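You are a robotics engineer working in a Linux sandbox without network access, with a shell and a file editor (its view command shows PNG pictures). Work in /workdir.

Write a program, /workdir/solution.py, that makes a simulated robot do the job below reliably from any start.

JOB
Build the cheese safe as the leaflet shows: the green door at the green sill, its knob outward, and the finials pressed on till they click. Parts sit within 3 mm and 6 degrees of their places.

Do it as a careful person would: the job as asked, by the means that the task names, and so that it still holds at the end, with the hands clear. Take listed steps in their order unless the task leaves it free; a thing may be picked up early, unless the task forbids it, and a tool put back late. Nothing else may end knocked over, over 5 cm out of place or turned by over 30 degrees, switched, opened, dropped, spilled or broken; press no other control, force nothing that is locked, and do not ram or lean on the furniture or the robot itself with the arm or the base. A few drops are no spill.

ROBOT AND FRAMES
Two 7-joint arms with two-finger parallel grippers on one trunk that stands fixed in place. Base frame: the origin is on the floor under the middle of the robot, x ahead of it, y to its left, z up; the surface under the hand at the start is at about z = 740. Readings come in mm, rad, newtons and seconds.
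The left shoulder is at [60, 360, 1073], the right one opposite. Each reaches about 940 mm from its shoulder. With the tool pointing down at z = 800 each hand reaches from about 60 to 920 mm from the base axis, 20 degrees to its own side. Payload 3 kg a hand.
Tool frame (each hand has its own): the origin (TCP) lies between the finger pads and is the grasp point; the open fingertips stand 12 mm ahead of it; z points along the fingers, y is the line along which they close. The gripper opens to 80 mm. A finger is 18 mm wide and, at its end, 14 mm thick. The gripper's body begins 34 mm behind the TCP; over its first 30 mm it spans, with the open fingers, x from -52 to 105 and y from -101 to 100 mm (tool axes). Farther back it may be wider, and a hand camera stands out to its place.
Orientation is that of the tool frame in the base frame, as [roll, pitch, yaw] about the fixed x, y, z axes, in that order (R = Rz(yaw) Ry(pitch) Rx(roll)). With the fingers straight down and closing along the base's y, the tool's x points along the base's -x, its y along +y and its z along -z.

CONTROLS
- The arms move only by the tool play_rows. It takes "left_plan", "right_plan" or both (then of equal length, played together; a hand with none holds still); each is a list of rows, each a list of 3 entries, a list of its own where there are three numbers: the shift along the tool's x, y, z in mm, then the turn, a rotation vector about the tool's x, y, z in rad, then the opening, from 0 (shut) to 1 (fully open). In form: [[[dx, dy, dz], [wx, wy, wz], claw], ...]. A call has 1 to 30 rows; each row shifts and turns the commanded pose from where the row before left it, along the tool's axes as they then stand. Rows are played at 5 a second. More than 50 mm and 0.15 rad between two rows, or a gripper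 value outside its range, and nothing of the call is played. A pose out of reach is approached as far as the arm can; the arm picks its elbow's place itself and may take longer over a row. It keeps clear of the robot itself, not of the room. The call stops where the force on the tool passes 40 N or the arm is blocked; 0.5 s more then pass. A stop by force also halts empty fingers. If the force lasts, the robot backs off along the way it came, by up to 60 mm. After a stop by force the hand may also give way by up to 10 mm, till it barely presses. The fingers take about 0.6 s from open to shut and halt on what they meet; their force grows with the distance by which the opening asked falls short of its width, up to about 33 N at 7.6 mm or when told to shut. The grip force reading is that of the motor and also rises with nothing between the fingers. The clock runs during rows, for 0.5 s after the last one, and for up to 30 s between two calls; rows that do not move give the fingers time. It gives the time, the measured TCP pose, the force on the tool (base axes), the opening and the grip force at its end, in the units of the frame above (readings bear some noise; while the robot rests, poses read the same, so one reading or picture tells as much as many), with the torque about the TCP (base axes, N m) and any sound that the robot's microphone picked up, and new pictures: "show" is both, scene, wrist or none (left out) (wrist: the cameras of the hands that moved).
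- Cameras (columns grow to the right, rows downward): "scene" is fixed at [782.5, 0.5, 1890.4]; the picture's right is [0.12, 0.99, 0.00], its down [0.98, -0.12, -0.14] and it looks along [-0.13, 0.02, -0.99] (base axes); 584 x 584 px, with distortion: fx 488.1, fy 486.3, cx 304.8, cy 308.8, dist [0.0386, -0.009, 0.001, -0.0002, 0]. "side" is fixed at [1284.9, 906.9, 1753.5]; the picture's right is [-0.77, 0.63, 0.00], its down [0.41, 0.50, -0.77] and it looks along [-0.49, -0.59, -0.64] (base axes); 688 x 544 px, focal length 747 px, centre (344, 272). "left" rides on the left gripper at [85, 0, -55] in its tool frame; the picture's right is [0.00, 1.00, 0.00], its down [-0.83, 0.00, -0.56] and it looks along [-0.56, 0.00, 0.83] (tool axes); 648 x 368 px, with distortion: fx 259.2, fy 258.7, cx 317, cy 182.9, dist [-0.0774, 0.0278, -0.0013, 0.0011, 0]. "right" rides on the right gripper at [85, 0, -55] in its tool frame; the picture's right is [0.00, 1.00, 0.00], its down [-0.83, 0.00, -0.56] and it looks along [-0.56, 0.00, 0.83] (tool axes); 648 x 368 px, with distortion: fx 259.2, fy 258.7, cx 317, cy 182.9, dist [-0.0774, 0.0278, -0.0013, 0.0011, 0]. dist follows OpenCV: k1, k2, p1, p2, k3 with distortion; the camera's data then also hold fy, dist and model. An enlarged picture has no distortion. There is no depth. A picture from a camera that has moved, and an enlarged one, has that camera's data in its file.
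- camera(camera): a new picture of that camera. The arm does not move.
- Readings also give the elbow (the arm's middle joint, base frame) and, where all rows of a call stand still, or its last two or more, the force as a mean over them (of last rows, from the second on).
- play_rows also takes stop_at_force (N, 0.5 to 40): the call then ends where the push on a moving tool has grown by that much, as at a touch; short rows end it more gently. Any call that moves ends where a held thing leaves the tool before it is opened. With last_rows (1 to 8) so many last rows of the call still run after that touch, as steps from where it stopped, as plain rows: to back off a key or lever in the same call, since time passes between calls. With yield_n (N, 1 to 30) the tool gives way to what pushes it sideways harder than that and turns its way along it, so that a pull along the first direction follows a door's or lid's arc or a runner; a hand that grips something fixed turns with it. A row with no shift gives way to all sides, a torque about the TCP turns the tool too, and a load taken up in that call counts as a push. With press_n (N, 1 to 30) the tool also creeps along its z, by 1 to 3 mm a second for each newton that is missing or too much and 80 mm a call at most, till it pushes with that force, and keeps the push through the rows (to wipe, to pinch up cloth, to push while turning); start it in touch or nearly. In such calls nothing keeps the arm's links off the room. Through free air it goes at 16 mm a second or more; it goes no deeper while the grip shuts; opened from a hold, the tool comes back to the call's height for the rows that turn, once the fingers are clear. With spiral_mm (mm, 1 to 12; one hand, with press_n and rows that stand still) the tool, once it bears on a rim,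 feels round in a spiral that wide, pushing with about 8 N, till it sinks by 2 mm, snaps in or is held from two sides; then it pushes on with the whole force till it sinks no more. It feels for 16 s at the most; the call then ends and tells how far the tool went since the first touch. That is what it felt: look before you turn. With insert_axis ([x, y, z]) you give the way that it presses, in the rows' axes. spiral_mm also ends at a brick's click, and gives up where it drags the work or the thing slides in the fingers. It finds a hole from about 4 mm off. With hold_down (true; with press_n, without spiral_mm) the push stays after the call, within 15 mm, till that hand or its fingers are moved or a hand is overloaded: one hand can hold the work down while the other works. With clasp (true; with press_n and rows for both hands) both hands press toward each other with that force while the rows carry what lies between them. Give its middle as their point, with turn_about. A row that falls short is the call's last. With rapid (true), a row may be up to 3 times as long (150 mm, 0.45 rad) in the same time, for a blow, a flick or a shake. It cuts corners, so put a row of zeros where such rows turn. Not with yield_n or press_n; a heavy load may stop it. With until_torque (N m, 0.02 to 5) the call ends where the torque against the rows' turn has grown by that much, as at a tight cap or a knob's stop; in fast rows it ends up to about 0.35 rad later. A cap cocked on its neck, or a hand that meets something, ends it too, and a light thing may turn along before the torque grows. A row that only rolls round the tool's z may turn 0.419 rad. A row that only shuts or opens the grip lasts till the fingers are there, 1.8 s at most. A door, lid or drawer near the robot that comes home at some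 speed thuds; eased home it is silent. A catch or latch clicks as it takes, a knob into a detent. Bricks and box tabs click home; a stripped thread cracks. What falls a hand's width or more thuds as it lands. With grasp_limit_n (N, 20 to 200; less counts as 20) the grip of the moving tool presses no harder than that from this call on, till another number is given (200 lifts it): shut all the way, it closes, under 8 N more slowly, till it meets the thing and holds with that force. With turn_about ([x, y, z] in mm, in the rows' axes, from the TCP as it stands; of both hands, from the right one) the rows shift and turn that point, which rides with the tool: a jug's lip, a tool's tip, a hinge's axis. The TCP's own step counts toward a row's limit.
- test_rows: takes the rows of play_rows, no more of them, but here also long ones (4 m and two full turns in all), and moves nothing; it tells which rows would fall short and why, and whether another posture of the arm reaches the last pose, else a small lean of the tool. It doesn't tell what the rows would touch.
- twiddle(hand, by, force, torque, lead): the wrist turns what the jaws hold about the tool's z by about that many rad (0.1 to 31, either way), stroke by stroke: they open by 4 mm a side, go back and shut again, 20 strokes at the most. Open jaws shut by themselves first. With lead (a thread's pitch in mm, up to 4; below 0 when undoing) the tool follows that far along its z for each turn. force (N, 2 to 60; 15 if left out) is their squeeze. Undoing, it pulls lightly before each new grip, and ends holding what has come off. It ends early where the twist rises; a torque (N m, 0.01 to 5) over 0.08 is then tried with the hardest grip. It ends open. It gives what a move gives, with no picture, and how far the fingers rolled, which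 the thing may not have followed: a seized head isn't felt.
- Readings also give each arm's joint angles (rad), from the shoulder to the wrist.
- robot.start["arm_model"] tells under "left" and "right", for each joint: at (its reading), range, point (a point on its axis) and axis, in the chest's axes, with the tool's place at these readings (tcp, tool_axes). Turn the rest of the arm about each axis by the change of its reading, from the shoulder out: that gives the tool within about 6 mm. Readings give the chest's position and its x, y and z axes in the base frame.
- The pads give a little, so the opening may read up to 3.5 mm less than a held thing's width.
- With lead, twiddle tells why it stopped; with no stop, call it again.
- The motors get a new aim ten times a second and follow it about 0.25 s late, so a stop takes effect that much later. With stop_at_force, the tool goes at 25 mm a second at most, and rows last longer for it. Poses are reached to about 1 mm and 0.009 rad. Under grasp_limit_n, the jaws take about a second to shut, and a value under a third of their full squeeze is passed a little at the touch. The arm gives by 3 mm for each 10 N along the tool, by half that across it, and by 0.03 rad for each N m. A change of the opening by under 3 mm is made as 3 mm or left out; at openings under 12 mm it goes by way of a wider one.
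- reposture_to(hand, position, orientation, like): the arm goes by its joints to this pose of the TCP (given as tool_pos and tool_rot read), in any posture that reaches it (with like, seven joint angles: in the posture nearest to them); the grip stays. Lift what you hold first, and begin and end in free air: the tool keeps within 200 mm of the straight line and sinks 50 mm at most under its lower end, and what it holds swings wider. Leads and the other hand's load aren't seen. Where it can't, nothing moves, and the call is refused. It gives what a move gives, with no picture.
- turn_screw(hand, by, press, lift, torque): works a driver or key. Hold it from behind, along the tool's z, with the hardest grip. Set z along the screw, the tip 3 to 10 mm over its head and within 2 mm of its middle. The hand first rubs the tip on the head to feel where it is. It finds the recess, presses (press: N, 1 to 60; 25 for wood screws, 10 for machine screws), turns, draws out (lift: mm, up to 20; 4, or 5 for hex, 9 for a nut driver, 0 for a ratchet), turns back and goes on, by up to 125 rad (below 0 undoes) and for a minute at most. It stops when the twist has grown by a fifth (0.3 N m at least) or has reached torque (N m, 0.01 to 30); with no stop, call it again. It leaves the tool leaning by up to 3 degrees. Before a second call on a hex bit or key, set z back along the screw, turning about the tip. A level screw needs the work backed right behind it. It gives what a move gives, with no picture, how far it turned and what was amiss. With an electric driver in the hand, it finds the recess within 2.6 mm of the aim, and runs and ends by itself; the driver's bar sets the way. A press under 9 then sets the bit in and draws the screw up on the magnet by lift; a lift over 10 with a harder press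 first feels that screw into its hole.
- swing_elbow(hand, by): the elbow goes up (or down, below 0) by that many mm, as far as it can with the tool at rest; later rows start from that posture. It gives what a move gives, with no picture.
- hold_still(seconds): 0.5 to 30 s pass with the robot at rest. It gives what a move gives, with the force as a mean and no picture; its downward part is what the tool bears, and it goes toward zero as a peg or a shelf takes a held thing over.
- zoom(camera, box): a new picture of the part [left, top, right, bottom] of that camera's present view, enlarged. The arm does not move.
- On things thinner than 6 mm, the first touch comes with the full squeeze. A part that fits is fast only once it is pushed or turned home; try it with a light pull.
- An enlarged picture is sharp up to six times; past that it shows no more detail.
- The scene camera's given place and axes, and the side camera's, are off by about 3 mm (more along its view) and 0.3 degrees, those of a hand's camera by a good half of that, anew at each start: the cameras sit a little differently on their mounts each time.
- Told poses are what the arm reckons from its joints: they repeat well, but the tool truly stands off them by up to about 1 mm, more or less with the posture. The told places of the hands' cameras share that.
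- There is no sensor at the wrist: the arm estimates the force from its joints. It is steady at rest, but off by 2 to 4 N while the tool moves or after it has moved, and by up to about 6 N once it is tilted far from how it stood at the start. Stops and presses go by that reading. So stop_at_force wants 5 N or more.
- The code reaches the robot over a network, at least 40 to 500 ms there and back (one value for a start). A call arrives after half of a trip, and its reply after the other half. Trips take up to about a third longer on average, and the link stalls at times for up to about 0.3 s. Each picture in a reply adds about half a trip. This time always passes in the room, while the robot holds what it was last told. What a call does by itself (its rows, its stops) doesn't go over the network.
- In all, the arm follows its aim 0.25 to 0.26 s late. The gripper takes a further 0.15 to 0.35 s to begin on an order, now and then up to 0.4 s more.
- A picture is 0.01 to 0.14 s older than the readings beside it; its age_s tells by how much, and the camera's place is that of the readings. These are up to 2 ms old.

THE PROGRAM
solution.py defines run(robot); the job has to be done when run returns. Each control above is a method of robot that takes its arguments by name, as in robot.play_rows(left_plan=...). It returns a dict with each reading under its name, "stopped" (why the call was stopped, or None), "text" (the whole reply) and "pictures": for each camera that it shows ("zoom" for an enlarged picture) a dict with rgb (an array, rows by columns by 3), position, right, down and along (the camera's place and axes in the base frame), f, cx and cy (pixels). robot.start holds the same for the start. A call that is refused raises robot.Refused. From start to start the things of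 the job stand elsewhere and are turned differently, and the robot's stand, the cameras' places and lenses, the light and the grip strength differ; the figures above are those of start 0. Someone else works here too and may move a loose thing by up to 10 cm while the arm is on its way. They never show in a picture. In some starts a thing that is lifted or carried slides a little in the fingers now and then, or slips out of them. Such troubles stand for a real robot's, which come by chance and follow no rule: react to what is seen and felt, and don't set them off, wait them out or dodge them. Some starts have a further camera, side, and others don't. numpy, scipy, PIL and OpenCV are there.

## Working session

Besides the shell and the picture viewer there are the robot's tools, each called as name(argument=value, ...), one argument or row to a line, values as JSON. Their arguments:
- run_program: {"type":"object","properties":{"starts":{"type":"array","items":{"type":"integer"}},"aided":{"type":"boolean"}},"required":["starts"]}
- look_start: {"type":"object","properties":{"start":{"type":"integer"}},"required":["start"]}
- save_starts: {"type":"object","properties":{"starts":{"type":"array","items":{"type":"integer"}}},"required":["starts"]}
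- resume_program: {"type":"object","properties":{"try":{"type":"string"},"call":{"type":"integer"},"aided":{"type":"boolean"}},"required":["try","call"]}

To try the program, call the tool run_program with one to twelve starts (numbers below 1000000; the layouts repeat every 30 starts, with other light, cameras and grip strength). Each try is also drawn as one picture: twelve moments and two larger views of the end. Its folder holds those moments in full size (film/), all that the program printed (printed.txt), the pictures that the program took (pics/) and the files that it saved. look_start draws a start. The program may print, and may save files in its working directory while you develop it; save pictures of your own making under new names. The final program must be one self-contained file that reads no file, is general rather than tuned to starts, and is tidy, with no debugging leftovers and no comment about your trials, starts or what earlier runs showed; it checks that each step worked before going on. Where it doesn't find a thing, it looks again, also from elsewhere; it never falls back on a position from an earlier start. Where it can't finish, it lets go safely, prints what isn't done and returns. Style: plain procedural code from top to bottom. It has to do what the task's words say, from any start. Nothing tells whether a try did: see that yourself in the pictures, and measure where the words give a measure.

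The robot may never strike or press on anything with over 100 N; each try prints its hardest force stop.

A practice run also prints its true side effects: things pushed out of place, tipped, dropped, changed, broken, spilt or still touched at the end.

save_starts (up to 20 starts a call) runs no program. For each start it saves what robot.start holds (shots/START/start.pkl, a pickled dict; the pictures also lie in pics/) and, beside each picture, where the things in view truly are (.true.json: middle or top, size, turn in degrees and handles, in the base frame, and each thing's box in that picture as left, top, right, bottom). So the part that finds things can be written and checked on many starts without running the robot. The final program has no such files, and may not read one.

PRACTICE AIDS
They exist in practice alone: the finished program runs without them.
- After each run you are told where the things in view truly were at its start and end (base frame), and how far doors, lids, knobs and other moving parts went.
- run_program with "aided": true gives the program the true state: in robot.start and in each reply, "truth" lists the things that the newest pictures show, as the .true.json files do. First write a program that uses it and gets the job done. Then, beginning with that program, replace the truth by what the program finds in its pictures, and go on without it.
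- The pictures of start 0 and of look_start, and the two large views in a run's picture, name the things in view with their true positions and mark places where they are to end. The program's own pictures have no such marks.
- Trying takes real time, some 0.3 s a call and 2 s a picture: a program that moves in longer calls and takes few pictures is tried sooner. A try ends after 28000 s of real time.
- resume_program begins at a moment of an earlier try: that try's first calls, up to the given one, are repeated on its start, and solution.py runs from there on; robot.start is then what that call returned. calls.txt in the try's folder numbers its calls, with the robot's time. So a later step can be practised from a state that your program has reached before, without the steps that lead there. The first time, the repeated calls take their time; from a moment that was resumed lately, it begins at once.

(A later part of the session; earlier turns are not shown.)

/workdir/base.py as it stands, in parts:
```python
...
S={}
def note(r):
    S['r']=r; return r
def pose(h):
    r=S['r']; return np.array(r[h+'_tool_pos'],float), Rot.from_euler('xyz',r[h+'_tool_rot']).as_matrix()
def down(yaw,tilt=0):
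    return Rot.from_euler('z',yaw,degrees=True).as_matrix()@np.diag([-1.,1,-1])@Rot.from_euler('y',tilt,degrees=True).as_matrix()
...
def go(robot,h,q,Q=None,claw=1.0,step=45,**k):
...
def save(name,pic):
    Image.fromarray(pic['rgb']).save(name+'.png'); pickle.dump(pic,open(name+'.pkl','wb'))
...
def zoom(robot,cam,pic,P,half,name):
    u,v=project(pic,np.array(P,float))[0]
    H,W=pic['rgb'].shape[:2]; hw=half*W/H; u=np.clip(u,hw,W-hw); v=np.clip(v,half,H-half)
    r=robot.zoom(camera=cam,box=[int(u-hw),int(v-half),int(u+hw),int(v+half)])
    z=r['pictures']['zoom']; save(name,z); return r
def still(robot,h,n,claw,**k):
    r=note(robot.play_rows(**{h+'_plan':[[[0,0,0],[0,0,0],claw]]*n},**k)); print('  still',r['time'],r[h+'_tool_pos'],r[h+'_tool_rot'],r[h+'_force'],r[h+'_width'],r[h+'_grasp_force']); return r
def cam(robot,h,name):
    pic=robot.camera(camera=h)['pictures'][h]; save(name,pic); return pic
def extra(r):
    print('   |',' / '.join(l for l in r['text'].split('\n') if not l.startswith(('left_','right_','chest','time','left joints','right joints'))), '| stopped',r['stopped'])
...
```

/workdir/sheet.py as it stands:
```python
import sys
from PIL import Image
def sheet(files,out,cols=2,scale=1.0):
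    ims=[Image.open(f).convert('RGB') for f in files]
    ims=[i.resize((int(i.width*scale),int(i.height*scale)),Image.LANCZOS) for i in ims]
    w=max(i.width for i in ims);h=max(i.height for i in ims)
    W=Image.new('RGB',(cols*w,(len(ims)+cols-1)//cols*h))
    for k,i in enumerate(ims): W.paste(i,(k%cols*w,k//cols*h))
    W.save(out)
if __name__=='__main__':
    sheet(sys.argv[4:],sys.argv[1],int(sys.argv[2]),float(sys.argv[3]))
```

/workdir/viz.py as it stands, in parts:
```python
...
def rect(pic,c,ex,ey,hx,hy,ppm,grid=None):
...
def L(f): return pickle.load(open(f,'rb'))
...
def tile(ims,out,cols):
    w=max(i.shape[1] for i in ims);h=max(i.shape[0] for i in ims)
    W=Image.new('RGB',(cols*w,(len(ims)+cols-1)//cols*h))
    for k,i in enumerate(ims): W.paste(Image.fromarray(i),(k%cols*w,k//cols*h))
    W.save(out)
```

run_program(
  starts=[0],
  aided=true,
)

```text
start 0: the program ran to its end; ended at 67 s after 49 calls; force stops 0; side effects: none; picture: runs/007_start0/film.png
truly, at the start (base frame, mm): cheese safe floor middle [612.0, 49.0, 752.0], turned 96.0 degrees; grooved post middle [725.0, -145.0, 844.0], turned 90.0 degrees; grooved post middle [655.0, -145.0, 844.0], turned 180.0 degrees; grooved post middle [585.0, -145.0, 844.0], turned 90.0 degrees; grooved post middle [515.0, -145.0, 844.0], turned 0.0 degrees; gauze door middle [731.0, -285.0, 821.0], turned 90.0 degrees; gauze panel middle [655.0, -285.0, 821.0], turned 90.0 degrees; gauze panel middle [585.0, -285.0, 821.0], turned 90.0 degrees; gauze panel middle [515.0, -285.0, 821.0], turned 90.0 degrees; cheese safe roof middle [593.0, 314.0, 789.0], turned 87.0 degrees; wooden finial middle [737.0, 217.0, 768.0], turned 87.0 degrees; wooden finial middle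 [740.0, 277.0, 768.0], turned 87.0 degrees; wooden finial middle [743.0, 337.0, 768.0], turned 87.0 degrees; wooden finial middle [745.0, 397.0, 768.0], turned 87.0 degrees; panel board middle [620.0, -245.0, 754.0], turned 90.0 degrees; leaflet middle [350.0, 365.0, 873.0], turned 90.0 degrees
truly, at the end (base frame, mm): cheese safe floor middle [669.0, 57.0, 752.0], turned 96.0 degrees; grooved post middle [725.0, -145.0, 844.0], turned 90.0 degrees; grooved post middle [655.0, -145.0, 844.0], turned 180.0 degrees; grooved post middle [585.0, -145.0, 844.0], turned 90.0 degrees; grooved post middle [515.0, -145.0, 844.0], turned 0.0 degrees; gauze door middle [731.0, -285.0, 821.0], turned 90.0 degrees; gauze panel middle [655.0, -285.0, 821.0], turned 90.0 degrees; gauze panel middle [585.0, -285.0, 821.0], turned 90.0 degrees; gauze panel middle [515.0, -285.0, 821.0], turned 90.0 degrees; cheese safe roof middle [593.0, 314.0, 789.0], turned 87.0 degrees; wooden finial middle [737.0, 217.0, 768.0], turned 87.0 degrees; wooden finial middle [740.0, 277.0, 768.0], turned 87.0 degrees; wooden finial middle [743.0, 337.0, 768.0], turned 87.0 degrees; wooden finial middle [745.0, 397.0, 768.0], turned 87.0 degrees; blue t-shirt middle [348.0, 4.0, 772.0], its own corners (two of the hem, then the upper outer ends) [[269.0, 0.0, 741.0], [341.0, 8.0, 741.0], [397.0, -94.0, 741.0], [293.0, 81.0, 741.0]], the middle of its top edge [432.0, -18.0, 745.0], 20% lying open; roof board middle [623.0, 312.0, 751.0], turned 87.0 degrees
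 1 meas [20.1 -0.5 -0.2] [-0.   1.   2.2] err [-0.5 -0.5 -0.2] [-0.   1.   2.2]
[0, 0, 0] [0, 0, 0.1] 3 meas [20.3 -0.1 -0.1] [  1.9   2.1 302.2] err [-0.3 -0.1 -0.1] [2.2 1.8 2.2]
[0, 0.3, 0] [0, 0, 0] 1 meas [20.3 -0.1 -0.1] [  1.9   2.1 302.2] err [-0.2 -0.4 -0.1] [2.2 1.8 2.2]
[0, 0.3, 0] [0, 0, 0] 1 meas [20.3 -0.1 -0.1] [  1.9   2.1 302.2] err [-0.1 -0.7 -0.1] [2.2 1.8 2.2]
[0, 0.3, 0] [0, 0, 0] 1 meas [20.5  1.   0. ] [  1.9   2.1 302.2] err [0.2 0.2 0. ] [2.2 1.8 2.2]
[0, 0.3, 0] [0, 0, 0] 1 meas [20.5  1.  -0.1] [  1.9   2.1 302.2] err [ 0.3 -0.1 -0.1] [2.2 1.8 2.2]
[0, 0.3, 0] [0, 0, 0] 1 meas [20.5  1.   0. ] [  1.9   2.1 302.2] err [ 0.3 -0.4  0. ] [2.2 1.8 2.2]
[0, 0, 10] [0, 0, 0] 1 meas [20.1  1.1  9.7] [2.200e+00 2.000e-01 3.022e+02] err [-0.1 -0.3 -0.3] [ 2.2 -0.2  2.2]
[0, 0, 10] [0, 0, 0] 1 meas [20.   1.2 20.2] [  1.9   2.1 302.2] err [-0.2 -0.2  0.2] [2.2 1.8 2.2]
[0, 0, 10] [0, 0, 0] 1 meas [20.1  1.2 29.8] [  1.9   2.1 302.2] err [-0.1 -0.2 -0.2] [2.2 1.8 2.2]
[0, 0, 10] [0, 0, 0] 1 meas [20.1  1.1 39.9] [  1.9   2.1 302.2] err [-0.1 -0.3 -0.1] [2.2 1.8 2.2]
[0, 0, -2] [0, 0, 0] 5 meas [20.1  1.2 30. ] [  1.9   2.1 302.2] err [-0.1 -0.2  0. ] [2.2 1.8 2.2]
[0, 0, -2] [0, 0, 0] 5 meas [20.6  1.  19.9] [  1.9   2.1 302.2] err [ 0.4 -0.4 -0.1] [2.2 1.8 2.2]
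[0, 0, -2] [0, 0, 0] 5 meas [20.1  1.   9.5] [  1.9   2.1 302.2] err [-0.1 -0.4 -0.5] [2.2 1.8 2.2]
left go err [ 0.1 -0.7 -0.4] [0. 0. 0.] [0.3, -0.2, 0.1] 80.1
right go err [-0.1  0.4  0.4] [ 0.0009 -0.0029  0.0039] [1.1, 0.7, -1.1] 80.1
right go err [-0.5  0.4  0.3] [ 0.0009 -0.0029  0.0039] [0.9, 1.2, -0.9] 80.1
stopped stopped in row 11 (right hand): the force on the tool changed by as much as was asked; the commanded pose now lies on the row's line, as far along as the tool got
right go err [0.1 0.1 6. ] [ 0.0001  0.005  -0.0071] [0.3, 0.3, -1.3] 80.1
   | stopped in row 11 (right hand): the force on the tool changed by as much as was asked; the commanded pose now lies on the row's line, as far along as the tool got | stopped stopped in row 11 (right hand): the force on the tool changed by as much as was asked; the commanded pose now lies on the row's line, as far along as the tool got
  still 60.7 [612.1, 49.2, 775.9] [-3.141, -0.002, -3.044] [-6.1, -5.3, 14.9] 79.8 0.1
   |  | stopped None
   |  | stopped None
[669.6, 56.8, 776.0] [-10.1, -2.9, 16.0]
right go err [ 2.4 -1.8 -9.5] [0.0056 0.0006 0.0019] [0.8, -0.1, -2.0] 80.1
   T cheese safe floor [669.0, 57.0, 752.0] 96.0 0
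```

```bash
cd /workdir; cat $(ls -d runs/* | tail -1)/printed.txt | cut -c1-220
```

```text
[0, 0, 0] [0, 0, 0] 1 meas [0. 0. 0.] [0. 0. 0.] err [0. 0. 0.] [0. 0. 0.]
[0.3, 0, 0] [0, 0, 0] 1 meas [0. 0. 0.] [0. 0. 0.] err [-0.3  0.   0. ] [0. 0. 0.]
[0.3, 0, 0] [0, 0, 0] 1 meas [0. 0. 0.] [0. 0. 0.] err [-0.6  0.   0. ] [0. 0. 0.]
[0.3, 0, 0] [0, 0, 0] 1 meas [ 0.9 -0.2 -0.2] [0. 0. 0.] err [ 0.  -0.2 -0.2] [0. 0. 0.]
[0.3, 0, 0] [0, 0, 0] 1 meas [ 0.8 -0.2 -0.1] [0. 0. 0.] err [-0.4 -0.2 -0.1] [0. 0. 0.]
[0.3, 0, 0] [0, 0, 0] 1 meas [ 0.8 -0.2 -0.1] [0. 0. 0.] err [-0.7 -0.2 -0.1] [0. 0. 0.]
[0.3, 0, 0] [0, 0, 0] 1 meas [ 1.6  0.1 -0.2] [0. 0. 0.] err [-0.2  0.1 -0.2] [0. 0. 0.]
[2.3, 0, 0] [0, 0, 0] 1 meas [ 4.1  0.3 -0.1] [0. 0. 0.] err [-0.   0.3 -0.1] [0. 0. 0.]
[-2.6, 0, 0] [0, 0, 0] 1 meas [1.8 0.1 0. ] [0. 0. 0.] err [0.3 0.1 0. ] [0. 0. 0.]
[4.4, 0, 0] [0, 0, 0] 1 meas [ 6.  -0.3 -0. ] [0. 0. 0.] err [ 0.1 -0.3 -0. ] [0. 0. 0.]
[-5.5, 0, 0] [0, 0, 0] 1 meas [ 0.5 -0.5 -0.3] [0. 0. 0.] err [ 0.1 -0.5 -0.3] [0. 0. 0.]
[10.3, 0, 0] [0, 0, 0] 1 meas [10.8 -0.5 -0. ] [0. 0. 0.] err [ 0.1 -0.5 -0. ] [0. 0. 0.]
[-20.6, 0, 0] [0, 0, 0] 1 meas [-10.4  -0.6  -0.2] [0. 0. 0.] err [-0.5 -0.6 -0.2] [0. 0. 0.]
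[30.5, 0, 0] [0, 0, 0] 1 meas [20.8 -0.3  0.2] [0. 0. 0.] err [ 0.2 -0.3  0.2] [0. 0. 0.]
[0, 0, 0] [0.002, 0, 0] 1 meas [20.6 -0.3  0.3] [0. 0. 0.] err [ 0.  -0.3  0.3] [-2.  0.  0.]
[0, 0, 0] [0.002, 0, 0] 1 meas [20.6 -0.3  0.3] [0. 0. 0.] err [ 0.  -0.3  0.3] [-4. -0.  0.]
[0, 0, 0] [0.002, 0, 0] 1 meas [20.5 -0.2  0.3] [9.2 2.  1.2] err [-0.1 -0.2  0.3] [3.2 2.  1.2]
[0, 0, 0] [0.002, 0, 0] 1 meas [20.6 -0.3  0.3] [9.2 2.  1.2] err [ 0.  -0.3  0.3] [1.2 2.  1.2]
[0, 0, 0] [0.002, 0, 0] 1 meas [20.6 -0.2  0.3] [9.2 2.  1.2] err [ 0.  -0.2  0.3] [-0.8  2.   1.2]
[0, 0, 0] [0.002, 0, 0] 1 meas [20.6 -0.2  0.3] [9.2 2.  1.2] err [ 0.  -0.2  0.3] [-2.8  2.   1.2]
[0, 0, 0] [0.012, 0, 0] 1 meas [20.5 -0.3  0.1] [23.2  2.   0.2] err [-0.1 -0.3  0.1] [-0.8  2.   0.1]
[0, 0, 0] [-0.014, 0, 0] 1 meas [20.6 -0.4 -0.2] [9.2 2.  0.2] err [ 0.  -0.4 -0.2] [-0.8  2.   0.2]
[0, 0, 0] [0.022, 0, 0] 1 meas [20.4 -0.2 -0.2] [34.2  3.   2.1] err [-0.2 -0.2 -0.2] [2.2 3.1 2.1]
[0, 0, 0] [-0.031, 0, 0] 1 meas [20.5 -0.4 -0. ] [ 0.2 -0.   1. ] err [-0.1 -0.4 -0. ] [-0.8  0.   1. ]
[0, 0, 0] [0.04, 0, 0] 1 meas [20.4  0.  -0.1] [36.2  4.   2.1] err [-0.2  0.  -0.1] [-4.8  4.1  2. ]
[0, 0, 0] [-0.057, 0, 0] 1 meas [20.4 -0.4 -0.3] [-13.   -2.    2.2] err [-0.2 -0.4 -0.3] [ 3.  -2.   2.2]
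[0, 0, 0] [0.1, 0, 0] 1 meas [19.9  0.  -0.3] [87.2 -4.9  2.4] err [-0.7  0.  -0.3] [ 3.2 -4.8  2.6]
[0, 0, 0] [-0.084, 0, 0] 1 meas [20.1 -0.5 -0.2] [-0.   1.   2.2] err [-0.5 -0.5 -0.2] [-0.   1.   2.2]
[0, 0, 0] [0, 0, 0.1] 3 meas [20.3 -0.1 -0.1] [  1.9   2.1 302.2] err [-0.3 -0.1 -0.1] [2.2 1.8 2.2]
[0, 0.3, 0] [0, 0, 0] 1 meas [20.3 -0.1 -0.1] [  1.9   2.1 302.2] err [-0.2 -0.4 -0.1] [2.2 1.8 2.2]
[0, 0.3, 0] [0, 0, 0] 1 meas [20.3 -0.1 -0.1] [  1.9   2.1 302.2] err [-0.1 -0.7 -0.1] [2.2 1.8 2.2]
[0, 0.3, 0] [0, 0, 0] 1 meas [20.5  1.   0. ] [  1.9   2.1 302.2] err [0.2 0.2 0. ] [2.2 1.8 2.2]
[0, 0.3, 0] [0, 0, 0] 1 meas [20.5  1.  -0.1] [  1.9   2.1 302.2] err [ 0.3 -0.1 -0.1] [2.2 1.8 2.2]
[0, 0.3, 0] [0, 0, 0] 1 meas [20.5  1.   0. ] [  1.9   2.1 302.2] err [ 0.3 -0.4  0. ] [2.2 1.8 2.2]
[0, 0, 10] [0, 0, 0] 1 meas [20.1  1.1  9.7] [2.200e+00 2.000e-01 3.022e+02] err [-0.1 -0.3 -0.3] [ 2.2 -0.2  2.2]
[0, 0, 10] [0, 0, 0] 1 meas [20.   1.2 20.2] [  1.9   2.1 302.2] err [-0.2 -0.2  0.2] [2.2 1.8 2.2]
[0, 0, 10] [0, 0, 0] 1 meas [20.1  1.2 29.8] [  1.9   2.1 302.2] err [-0.1 -0.2 -0.2] [2.2 1.8 2.2]
[0, 0, 10] [0, 0, 0] 1 meas [20.1  1.1 39.9] [  1.9   2.1 302.2] err [-0.1 -0.3 -0.1] [2.2 1.8 2.2]
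[0, 0, -2] [0, 0, 0] 5 meas [20.1  1.2 30. ] [  1.9   2.1 302.2] err [-0.1 -0.2  0. ] [2.2 1.8 2.2]
[0, 0, -2] [0, 0, 0] 5 meas [20.6  1.  19.9] [  1.9   2.1 302.2] err [ 0.4 -0.4 -0.1] [2.2 1.8 2.2]
[0, 0, -2] [0, 0, 0] 5 meas [20.1  1.   9.5] [  1.9   2.1 302.2] err [-0.1 -0.4 -0.5] [2.2 1.8 2.2]
left go err [ 0.1 -0.7 -0.4] [0. 0. 0.] [0.3, -0.2, 0.1] 80.1
right go err [-0.1  0.4  0.4] [ 0.0009 -0.0029  0.0039] [1.1, 0.7, -1.1] 80.1
right go err [-0.5  0.4  0.3] [ 0.0009 -0.0029  0.0039] [0.9, 1.2, -0.9] 80.1
stopped stopped in row 11 (right hand): the force on the tool changed by as much as was asked; the commanded pose now lies on the row's line, as far along as the tool got
right go err [0.1 0.1 6. ] [ 0.0001  0.005  -0.0071] [0.3, 0.3, -1.3] 80.1
   | stopped in row 11 (right hand): the force on the tool changed by as much as was asked; the commanded pose now lies on the row's line, as far along as the tool got | stopped stopped in row 11 (right hand): the force 
  still 60.7 [612.1, 49.2, 775.9] [-3.141, -0.002, -3.044] [-6.1, -5.3, 14.9] 79.8 0.1
   |  | stopped None
   |  | stopped None
[669.6, 56.8, 776.0] [-10.1, -2.9, 16.0]
right go err [ 2.4 -1.8 -9.5] [0.0056 0.0006 0.0019] [0.8, -0.1, -2.0] 80.1
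   T cheese safe floor [669.0, 57.0, 752.0] 96.0 0
```

```bash
cd /workdir; cat base.py > solution.py; cat >> solution.py <<'E'
def rep(robot,h,p,R,like=None):
    t0=S['r']['time']
    k={} if like is None else {'like':like}
    try:
        r=note(robot.reposture_to(hand=h,position=list(map(float,p)),orientation=Rot.from_matrix(R).as_euler('xyz').tolist(),**k))
    except robot.Refused as e:
        print('refused',e); return
    q,Q=pose(h); print('rep',round(r['time']-t0,1),np.round(q-p,1),np.round(Rot.from_matrix(Q@R.T).as_rotvec(),4),r[h+'_joint angles']); extra(r)
def run(robot):
    note(robot.start)
    sp=robot.start['pictures']['side']; sc=robot.start['pictures']['scene']
    rep(robot,'left',[350,650,1150],down(0))
    rep(robot,'right',[350,-650,1150],down(0))
    zoom(robot,'side',sp,[731,-235,860],46,'door')
    zoom(robot,'side',sp,[589,347,790],46,'knob')
    zoom(robot,'side',sp,[745,260,765],46,'fin')
    rep(robot,'right',[600,-100,1100],down(0,30))
    r=robot.zoom(camera='right',box=[170,200,470,368]); save('fing_r',r['pictures']['zoom'])
    r=robot.zoom(camera='right',box=[140,230,290,330]); save('fing_r2',r['pictures']['zoom'])
    still(robot,'right',3,0.3)
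    r=robot.zoom(camera='right',box=[240,230,400,330]); save('fing_r3',r['pictures']['zoom'])
    rep(robot,'right',[700,-235,1050],down(180))
    still(robot,'right',3,0.3); print(S['r']['right_joint angles'])
    go(robot,'right',[700,-235,1000],down(180)); print(S['r']['right_joint angles'])
    pic=cam(robot,'right','door2'); zoom(robot,'right',pic,[731,-235,880],40,'door2z')
    rep(robot,'right',[350,-650,1150],down(0))
    rep(robot,'left',[750,290,1000],down(0))
    go(robot,'left',[750,290,850],down(0))
    pic=cam(robot,'left','f1'); zoom(robot,'left',pic,[752,286,764],40,'f1z'); zoom(robot,'left',pic,[743,219,756],40,'f1y'); zoom(robot,'left',pic,[735,386,768],40,'f1x')
    go(robot,'left',[750,290,1000],down(0))
    rep(robot,'left',[780,290,950],down(0,30),[0,0.6,0,1.5,0,1.2,0])
    pic=cam(robot,'left','f2'); zoom(robot,'left',pic,[752,286,764],31,'f2z')
    rep(robot,'left',[600,160,1000],down(180,70),[0,0.6,0,2.0,0,2.5,-3])
    zoom(robot,'side',sp,[450,200,1050],200,'horiz')
    go(robot,'left',[600,160,1100]); print(S['r']['left_joint angles'])
    go(robot,'left',[700,160,1100]); print(S['r']['left_joint angles'])
E
```

```text
(no output)
```

run_program(
  starts=[6],
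)

```text
start 6: the program ran to its end; ended at 42 s after 30 calls; force stops 0; side effects: none; picture: runs/008_start6/film.png
truly, at the start (base frame, mm): cheese safe floor middle [698.0, 83.0, 752.0], turned -3.0 degrees; grooved post middle [725.0, -95.0, 844.0], turned 90.0 degrees; grooved post middle [655.0, -95.0, 844.0], turned 180.0 degrees; grooved post middle [585.0, -95.0, 844.0], turned 90.0 degrees; grooved post middle [515.0, -95.0, 844.0], turned 0.0 degrees; gauze door middle [731.0, -235.0, 821.0], turned 90.0 degrees; gauze panel middle [655.0, -235.0, 821.0], turned 90.0 degrees; gauze panel middle [585.0, -235.0, 821.0], turned 90.0 degrees; gauze panel middle [515.0, -235.0, 821.0], turned 90.0 degrees; cheese safe roof middle [589.0, 347.0, 789.0], turned 93.0 degrees; wooden finial middle [743.0, 219.0, 756.0], turned -84.0 degrees; wooden finial middle [752.0, 286.0, 764.0], turned -48.0 degrees; wooden finial middle [735.0, 386.0, 768.0], turned 93.0 degrees; wooden finial middle [731.0, 446.0, 768.0], turned 93.0 degrees; leaflet middle [343.0, 420.0, 873.0], turned 90.0 degrees; panel board middle [620.0, -195.0, 754.0], turned 90.0 degrees
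truly, at the end (base frame, mm): cheese safe floor middle [698.0, 83.0, 752.0], turned -3.0 degrees; grooved post middle [725.0, -95.0, 844.0], turned 90.0 degrees; grooved post middle [655.0, -95.0, 844.0], turned 180.0 degrees; grooved post middle [585.0, -95.0, 844.0], turned 90.0 degrees; grooved post middle [515.0, -95.0, 844.0], turned 0.0 degrees; gauze door middle [731.0, -235.0, 821.0], turned 90.0 degrees; gauze panel middle [655.0, -235.0, 821.0], turned 90.0 degrees; gauze panel middle [585.0, -235.0, 821.0], turned 90.0 degrees; gauze panel middle [515.0, -235.0, 821.0], turned 90.0 degrees; cheese safe roof middle [589.0, 347.0, 789.0], turned 93.0 degrees; wooden finial middle [743.0, 219.0, 756.0], turned -84.0 degrees; wooden finial middle [752.0, 286.0, 764.0], turned -48.0 degrees; wooden finial middle [735.0, 386.0, 768.0], turned 93.0 degrees; wooden finial middle [731.0, 446.0, 768.0], turned 93.0 degrees; copper jam pan middle [420.0, -810.0, 905.0], turned 90.0 degrees; roof board middle [619.0, 349.0, 751.0], turned 93.0 degrees
rep 1.8 [-0.2  0.5  0.4] [-0.0036 -0.      0.0016] [-0.237, -0.527, -0.459, 2.332, -0.23, 1.302, -0.578]
   |  | stopped None
rep 3.0 [ 0.9  0.6 -0.2] [-0.0006  0.     -0.0036] [0.197, -0.703, -0.775, 2.314, -0.478, 1.395, -0.351]
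   |  | stopped None
rep 5.0 [ 0.2 -0.2 -0.5] [0.0003 0.0034 0.0014] [0.4, 0.501, -0.033, 1.258, 0.206, 1.874, 0.379]
   |  | stopped None
  still 12.5 [600.2, -100.2, 1099.6] [-3.142, -0.525, -3.14] [0.4, -0.2, 0.0] 24.0 0.0
rep 5.6 [ 0.1 -0.2  0.1] [ 0.0016 -0.002   0.002 ] [-0.215, 0.368, 0.469, 1.672, -0.18, 1.143, -2.84]
   |  | stopped None
  still 19.4 [700.2, -235.4, 1049.8] [-3.14, -0.002, 0.0] [-1.3, 0.1, 1.1] 24.0 0.0
[-0.215, 0.368, 0.469, 1.672, -0.178, 1.143, -2.84]
right go err [-0.5  0.5 -0.4] [ 0.0006 -0.      0.    ] [-0.1, 1.8, -1.4] 80.1
[-0.208, 0.414, 0.457, 1.738, -0.208, 1.037, -2.819]
rep 4.2 [ 0.   0.2 -0.2] [-0.0006 -0.005   0.0006] [-1.248, -0.513, 0.387, 2.339, 0.199, 1.286, -0.962]
   |  | stopped None
rep 3.3 [-0.1  0.9  0.6] [-0.0016 -0.      0.0036] [0.145, 0.508, -0.058, 1.534, 0.033, 1.1, 0.084]
   |  | stopped None
left go err [ 0.6  0.1 -0.2] [-0.0016  0.     -0.0056] [1.2, 0.0, 1.3] 80.1
left go err [-0.6 -0.6 -0.9] [0.0036 0.001  0.0016] [1.0, -1.6, 0.1] 80.1
refused it found no way there; nothing moved
rep 5.1 [-0.4  1.   0.5] [-0.0023 -0.0003  0.0008] [-0.826, 0.103, 1.236, 2.417, -2.431, 0.672, -0.543]
   |  | stopped None
left go err [ 0.6 -0.7 -1. ] [ 0.001   0.     -0.0012] [-0.1, -0.4, 0.1] 80.1
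[-0.794, -0.29, 1.112, 2.297, -2.33, 0.251, -0.442]
left go err [-0.5 -0.7  1.1] [0.0018 0.     0.0019] [-2.6, 0.6, 1.4] 80.1
[-0.85, 0.311, 1.223, 2.082, -2.231, 0.552, -1.005]
```

```bash
cd /workdir; d=$(ls -d runs/* | tail -1); cd $d; python3 ../../sheet.py ../../pics/b.png 4 0.8 door.png knob.png fin.png horiz.png fing_r.png fing_r2.png fing_r3.png door2z.png f1z.png f1y.png f1x.png f2z.png
```

```text
(no output)
```

View /workdir/pics/b.png

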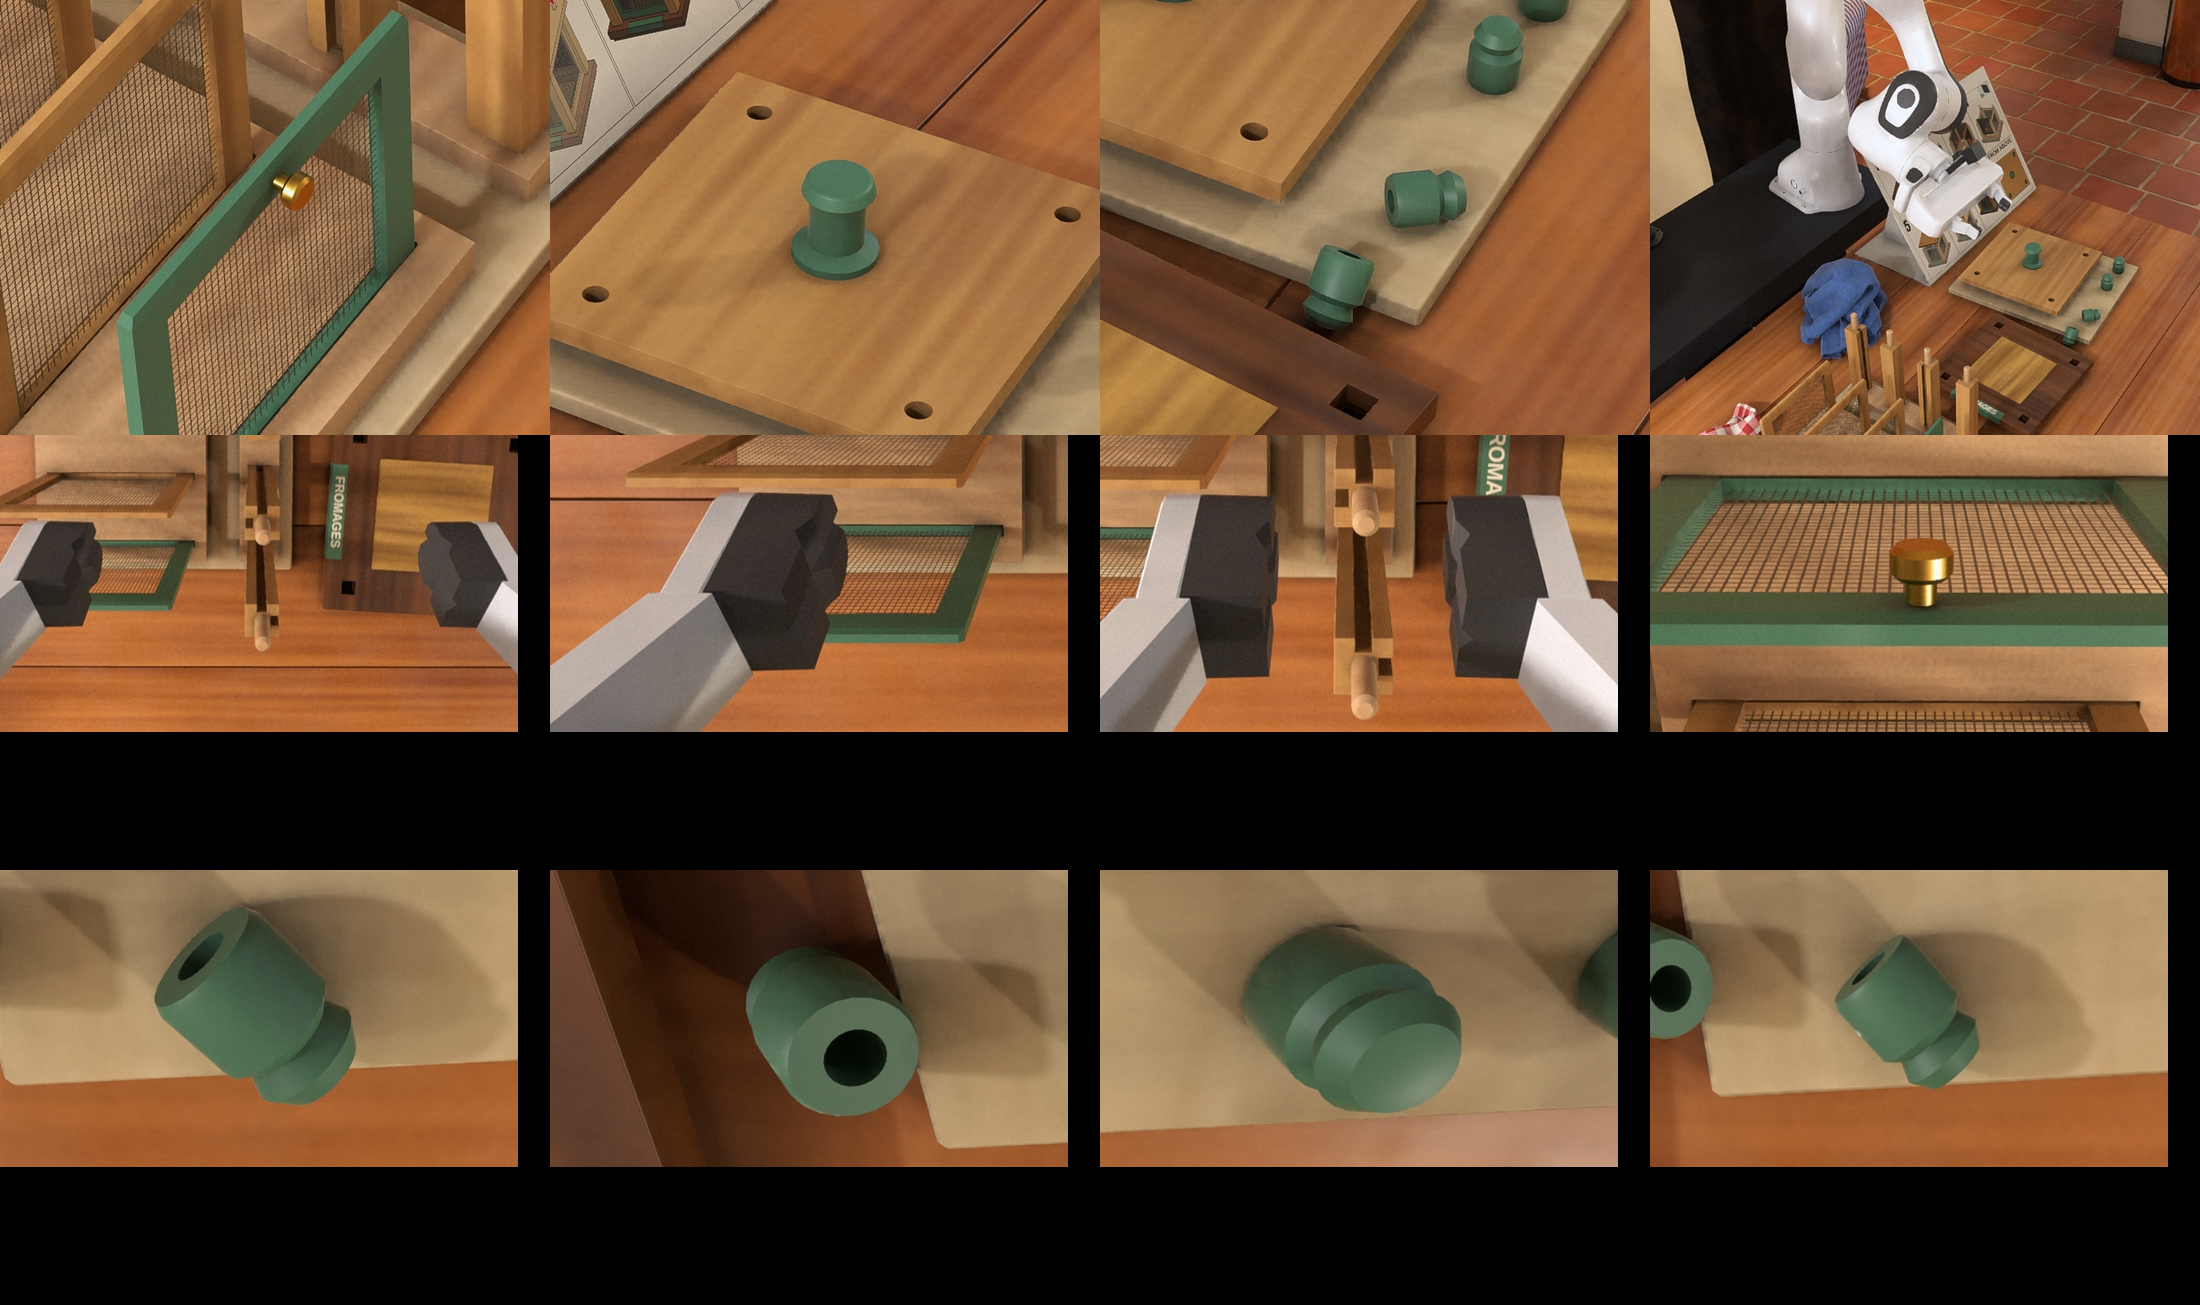

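```bash
cd /workdir; python3 - <<'E'
from viz import *
d='runs/008_start6/'
ims=[]
for n in ('fing_r2','fing_r3'):
    p=L(d+n+'.pkl'); im=cv2.resize(p['rgb'],None,fx=2,fy=2,interpolation=cv2.INTER_CUBIC)
    im=(255*(im/255.)**0.6).astype(np.uint8)
    for g in range(0,648,50):
        cv2.line(im,(2*g,0),(2*g,8),(0,255,255)); cv2.putText(im,str(g),(2*g,20),0,.4,(0,255,255)); cv2.line(im,(0,2*g),(8,2*g),(0,255,255)); cv2.putText(im,str(g),(8,2*g),0,.4,(0,255,255))
    ims.append(im); print({k:v for k,v in p.items() if k!='rgb'})
p=L(d+'knob.pkl'); r=p['right']
ims.append(rect(p,[589,347,795],r,[0,0,-1],30,36,10,5))
p=L(d+'f2z.pkl'); a=np.radians(42)
ims[-1]=np.hstack([ims[-1],rect(p,[752,286,764],[np.cos(a),np.sin(a),0],[np.sin(a),-np.cos(a),0],30,36,10,5)])
p=L(d+'door2z.pkl')
ims.append(rect(p,[734,-235,878],[0,-1,0],[-1,0,0],40,25,12,5))
tile(ims,'pics/a.png',2)
E
```

```text
{'position': array([ 554.4, -100.3, 1189.7]), 'right': array([-8.0e-04,  1.0e+00, -1.3e-03]), 'down': array([9.974e-01, 9.000e-04, 7.220e-02]), 'along': array([ 0.0722, -0.0013, -0.9974]), 'f': 892.4, 'cx': 691.7, 'cy': -163.1, 'age_s': 0.025}
{'position': array([ 554.4, -100.3, 1189.6]), 'right': array([-8.0e-04,  1.0e+00, -1.3e-03]), 'down': array([9.974e-01, 9.000e-04, 7.210e-02]), 'along': array([ 0.0721, -0.0013, -0.9974]), 'f': 919.6, 'cx': 313.5, 'cy': -168.1, 'age_s': 0.051}
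```

View /workdir/pics/a.png

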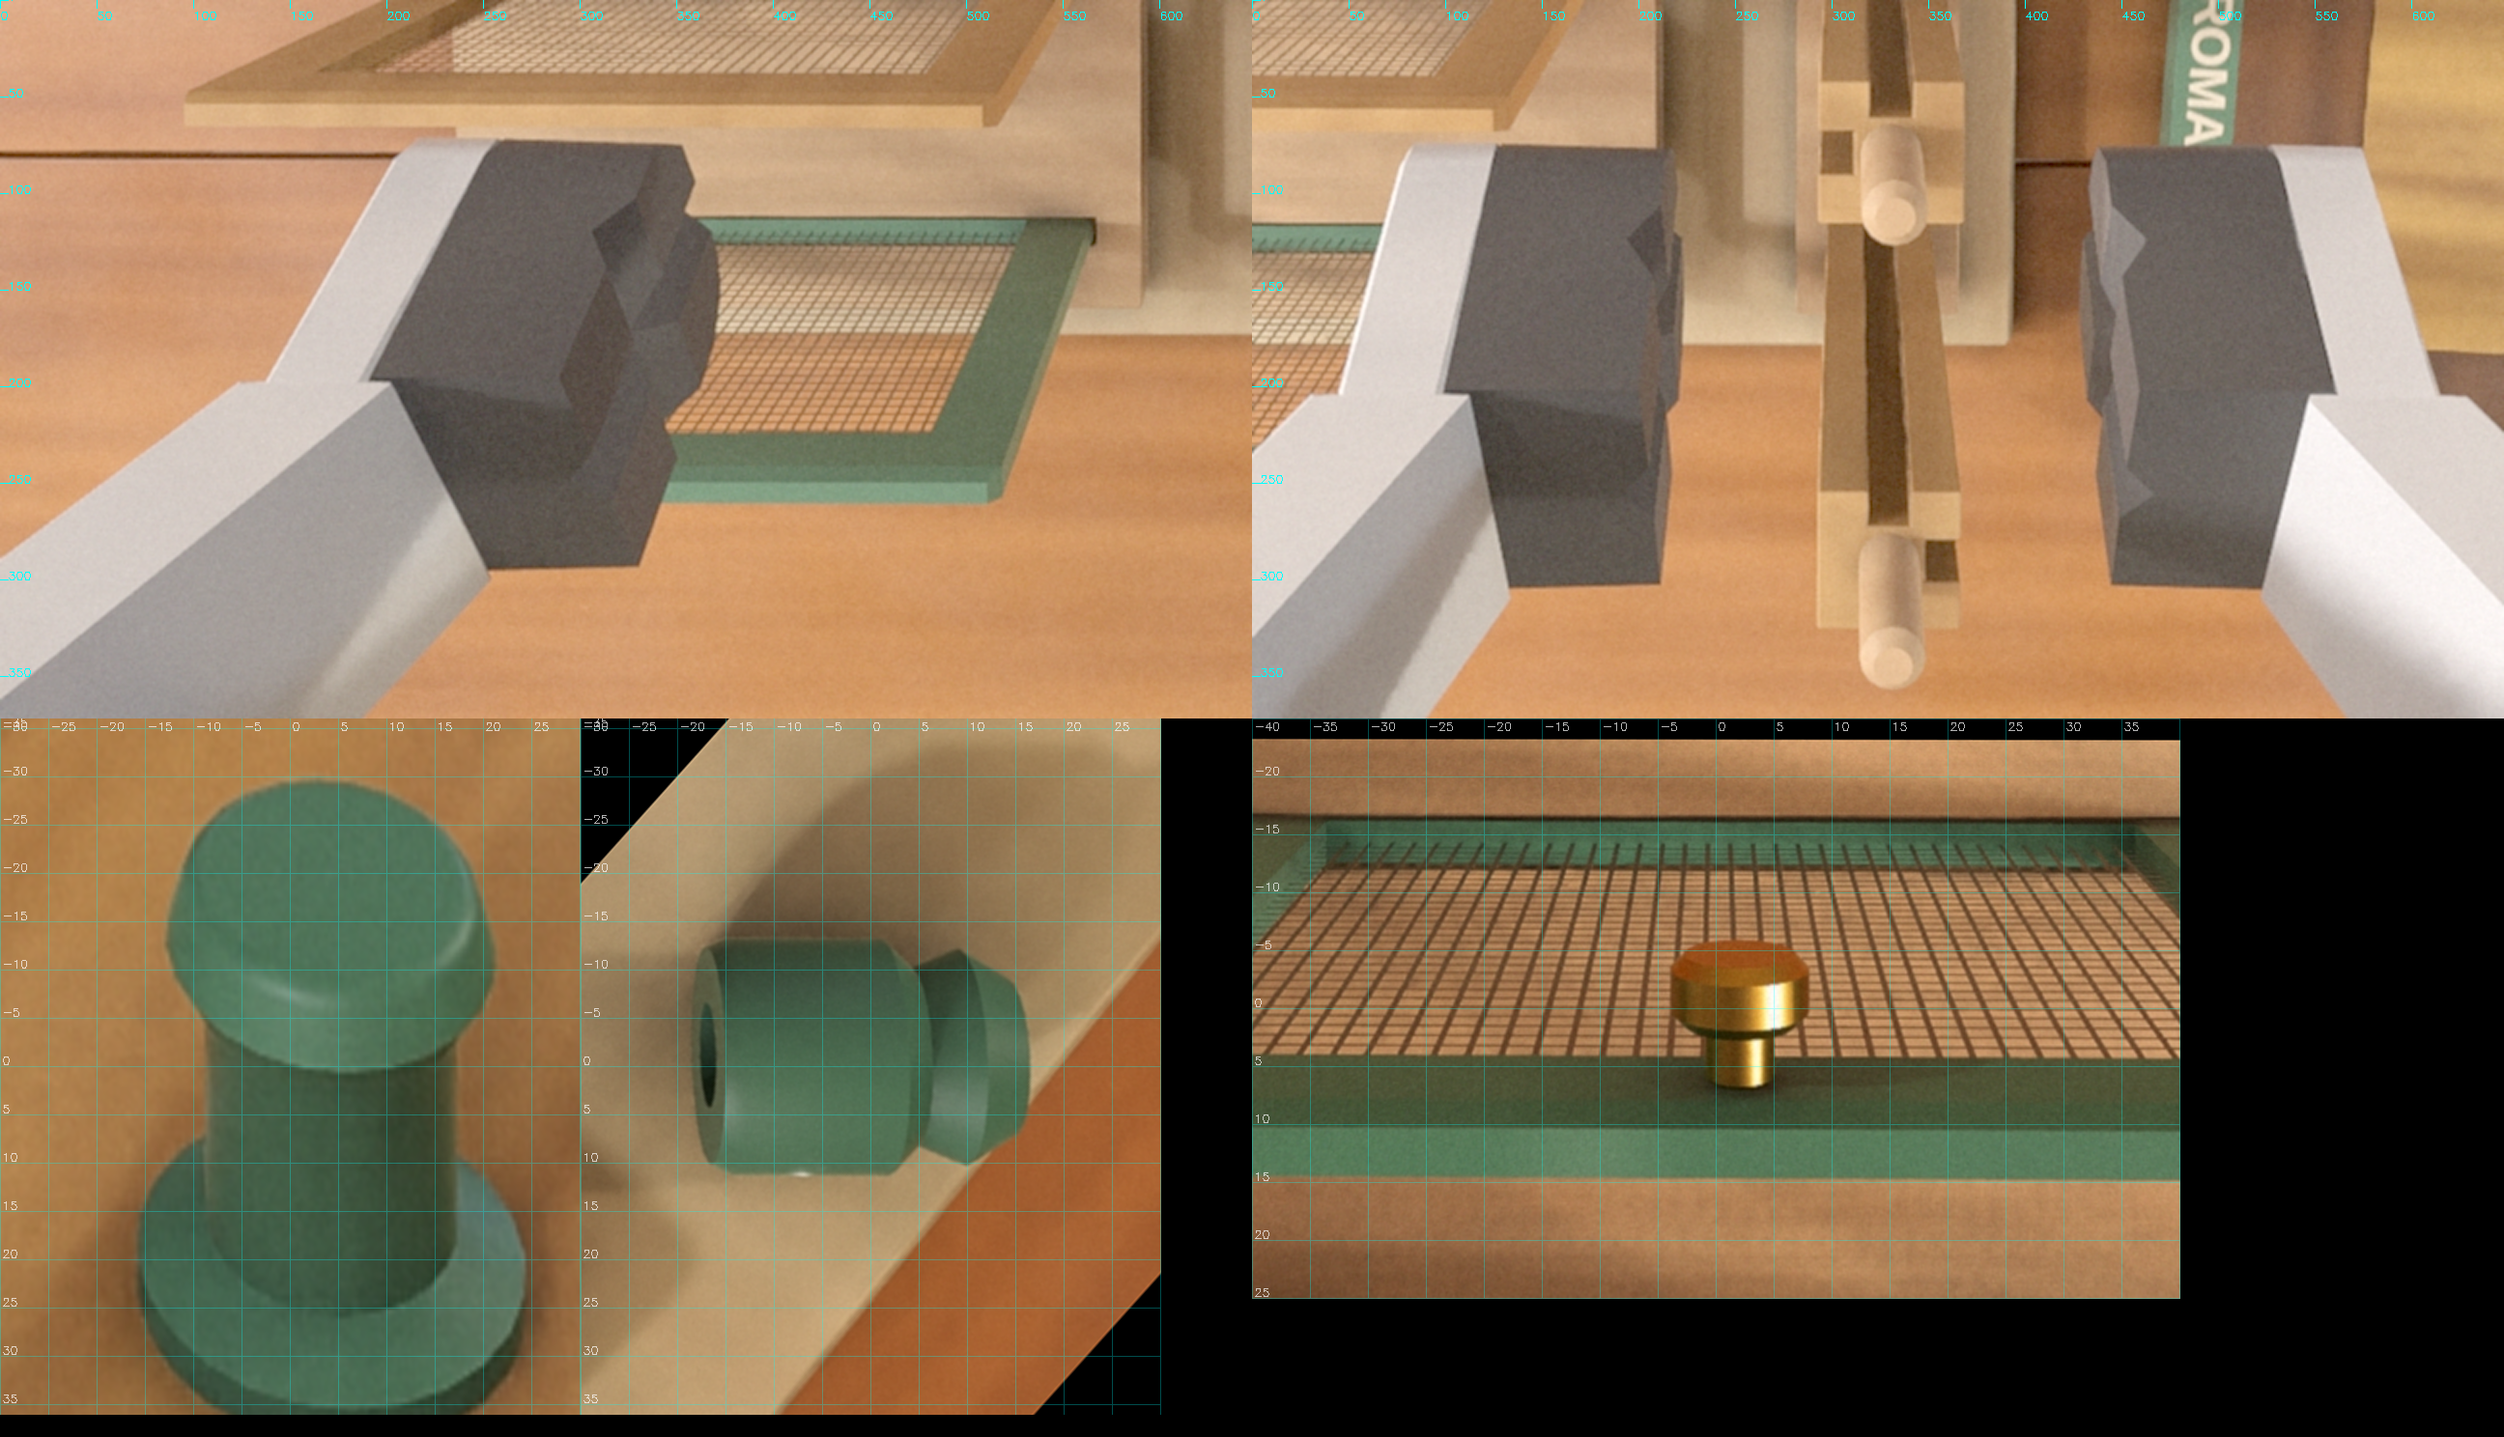

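```bash
mkdir -p /workdir/src; cd /workdir; cat > t_kin.py <<'E'
import numpy as np,pickle
from scipy.spatial.transform import Rotation as Rot
from base import down
def rotm(a,t):
    K=np.array([[0,-a[2],a[1]],[a[2],0,-a[0]],[-a[1],a[0],0]])
    return np.eye(3)+np.sin(t)*K+(1-np.cos(t))*K@K
def fk(m,q):
    R=np.eye(3);p=np.array([0,0,1073.1]);P=[];A=[]
    for i in range(7):
        a=np.array(m['axis'][i]);a/=np.linalg.norm(a);c=np.array(m['point'][i]);P.append(R@c+p);A.append(R@a)
        Q=rotm(a,q[i]-m['at'][i]);p=p+R@(c-Q@c);R=R@Q
    return np.array(P),np.array(A),R@m['tcp']+p,R@np.array(m['tool_axes']).T
def track(m,q,d,wr=None,n=60):
    q=np.array(q,float);_,_,p0,R0=fk(m,q)
    for k in range(1,n+1):
        for it in range(3):
            P,A,p,R=fk(m,q);J=np.vstack([np.cross(A,p-P).T/1000,A.T])
            Rt=R0 if wr is None else Rot.from_rotvec(np.array(wr)*k/n).as_matrix()@R0
            e=np.r_[(p0+np.array(d)*k/n-p)/1000,Rot.from_matrix(Rt@R.T).as_rotvec()]
            q+=np.linalg.pinv(J)@e
    return q.round(3)
m=pickle.load(open('shots/0/start.pkl','rb'))['arm_model']
print(fk(m['left'],[-0.131,-0.314,-0.405,2.175,-0.127,1.26,-0.48])[2])
print(track(m['left'],m['left']['at'],[450-476.1,619-218.8,1150-1086.7]),'vs',[-0.131,-0.314,-0.405,2.175,-0.127,1.26,-0.48])
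q=[-0.826,0.103,1.236,2.417,-2.431,0.672,-0.543];P,A,p,R=fk(m['left'],q);print(p,P.round())
print(track(m['left'],q,[0,0,100]),'vs',[-0.794,-0.29,1.112,2.297,-2.33,0.251,-0.442])
print(track(m['left'],[-0.794,-0.29,1.112,2.297,-2.33,0.251,-0.442],[100,0,0]),'vs',[-0.85,0.311,1.223,2.082,-2.231,0.552,-1.005])
print(track(m['right'],[-0.215,0.368,0.469,1.672,-0.178,1.143,-2.84],[0,0,-50]),'vs',[-0.208,0.414,0.457,1.738,-0.208,1.037,-2.819])
q=track(m['right'],m['right']['at'],[655-528.5,6,-47]);q=track(m['right'],q,[0,0,-100]);q=track(m['right'],q,[0,0,200]);q=track(m['right'],q,[0,145,0]);q=track(m['right'],q,[0,0,0],[0,0,np.pi/2]);print(q,'vs',[0.284,0.483,0.346,1.347,-0.162,1.335,-0.934])
for h in m: print(np.array(fk(m[h],np.zeros(7))[0]).round(1),fk(m[h],np.zeros(7))[1].round(3),fk(m[h],np.zeros(7))[2:])
E
python3 t_kin.py
```

```text
[ 450.39721515  618.39672188 1150.04908862]
[-0.122 -0.315 -0.414  2.174 -0.132  1.26  -0.477] vs [-0.131, -0.314, -0.405, 2.175, -0.127, 1.26, -0.48]
[ 600.00156391  161.66025829 1000.91361858] [[  60.  360. 1073.]
 [  60.  360. 1073.]
 [  82.  384. 1387.]
 [ 158.  351. 1385.]
 [ 431.  207. 1142.]
 [ 431.  207. 1142.]
 [ 506.  161. 1035.]]
[-0.796 -0.301  1.107  2.297 -2.338  0.241 -0.43 ] vs [-0.794, -0.29, 1.112, 2.297, -2.33, 0.251, -0.442]
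[-0.808  0.291  1.175  2.077 -2.237  0.536 -0.977] vs [-0.85, 0.311, 1.223, 2.082, -2.231, 0.552, -1.005]
[-0.209  0.416  0.456  1.736 -0.206  1.036 -2.822] vs [-0.208, 0.414, 0.457, 1.738, -0.208, 1.037, -2.819]
[ 0.294  0.482  0.333  1.349 -0.157  1.336 -0.943] vs [0.284, 0.483, 0.346, 1.347, -0.162, 1.335, -0.934]
[[  60.   360.  1073.1]
 [  60.   360.  1073.1]
 [  60.1  360.  1389.1]
 [ 142.5  360.  1389.1]
 [  60.1  360.  1773.2]
 [  60.1  360.  1773.2]
 [ -27.9  360.  1880.1]] [[ 0.  0. -1.]
 [-0.  1.  0.]
 [-0. -0. -1.]
 [-0.  1.  0.]
 [-0.  0. -1.]
 [-0.  1.  0.]
 [-0.  0. -1.]] (array([ -27.93608553,  359.99432005, 1980.12197101]), array([[ 1.00000022e+00,  6.42054744e-05,  9.41465831e-05],
       [-6.41452353e-05,  1.00000005e+00, -2.48091006e-06],
       [-9.41767458e-05,  2.65486497e-06,  1.00000018e+00]]))
[[  60.  -360.  1073.1]
 [  60.  -360.  1073.1]
 [  60.  -360.  1389.1]
 [ 142.4 -360.  1389.1]
 [  59.9 -360.  1773.2]
 [  59.9 -360.  1773.2]
 [ -28.1 -359.9 1880.1]] [[ 0.  0.  1.]
 [-0.  1.  0.]
 [-0. -0.  1.]
 [ 0.  1.  0.]
 [ 0.  0.  1.]
 [ 0.  1. -0.]
 [ 0.  0.  1.]] (array([ -28.12581699, -359.93045907, 1980.13411357]), array([[ 1.00000009e+00,  7.44250757e-05,  4.11413809e-05],
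       [-7.44569285e-05,  1.00000005e+00,  4.48392651e-05],
       [-4.11680439e-05, -4.49323270e-05,  1.00000005e+00]]))
```

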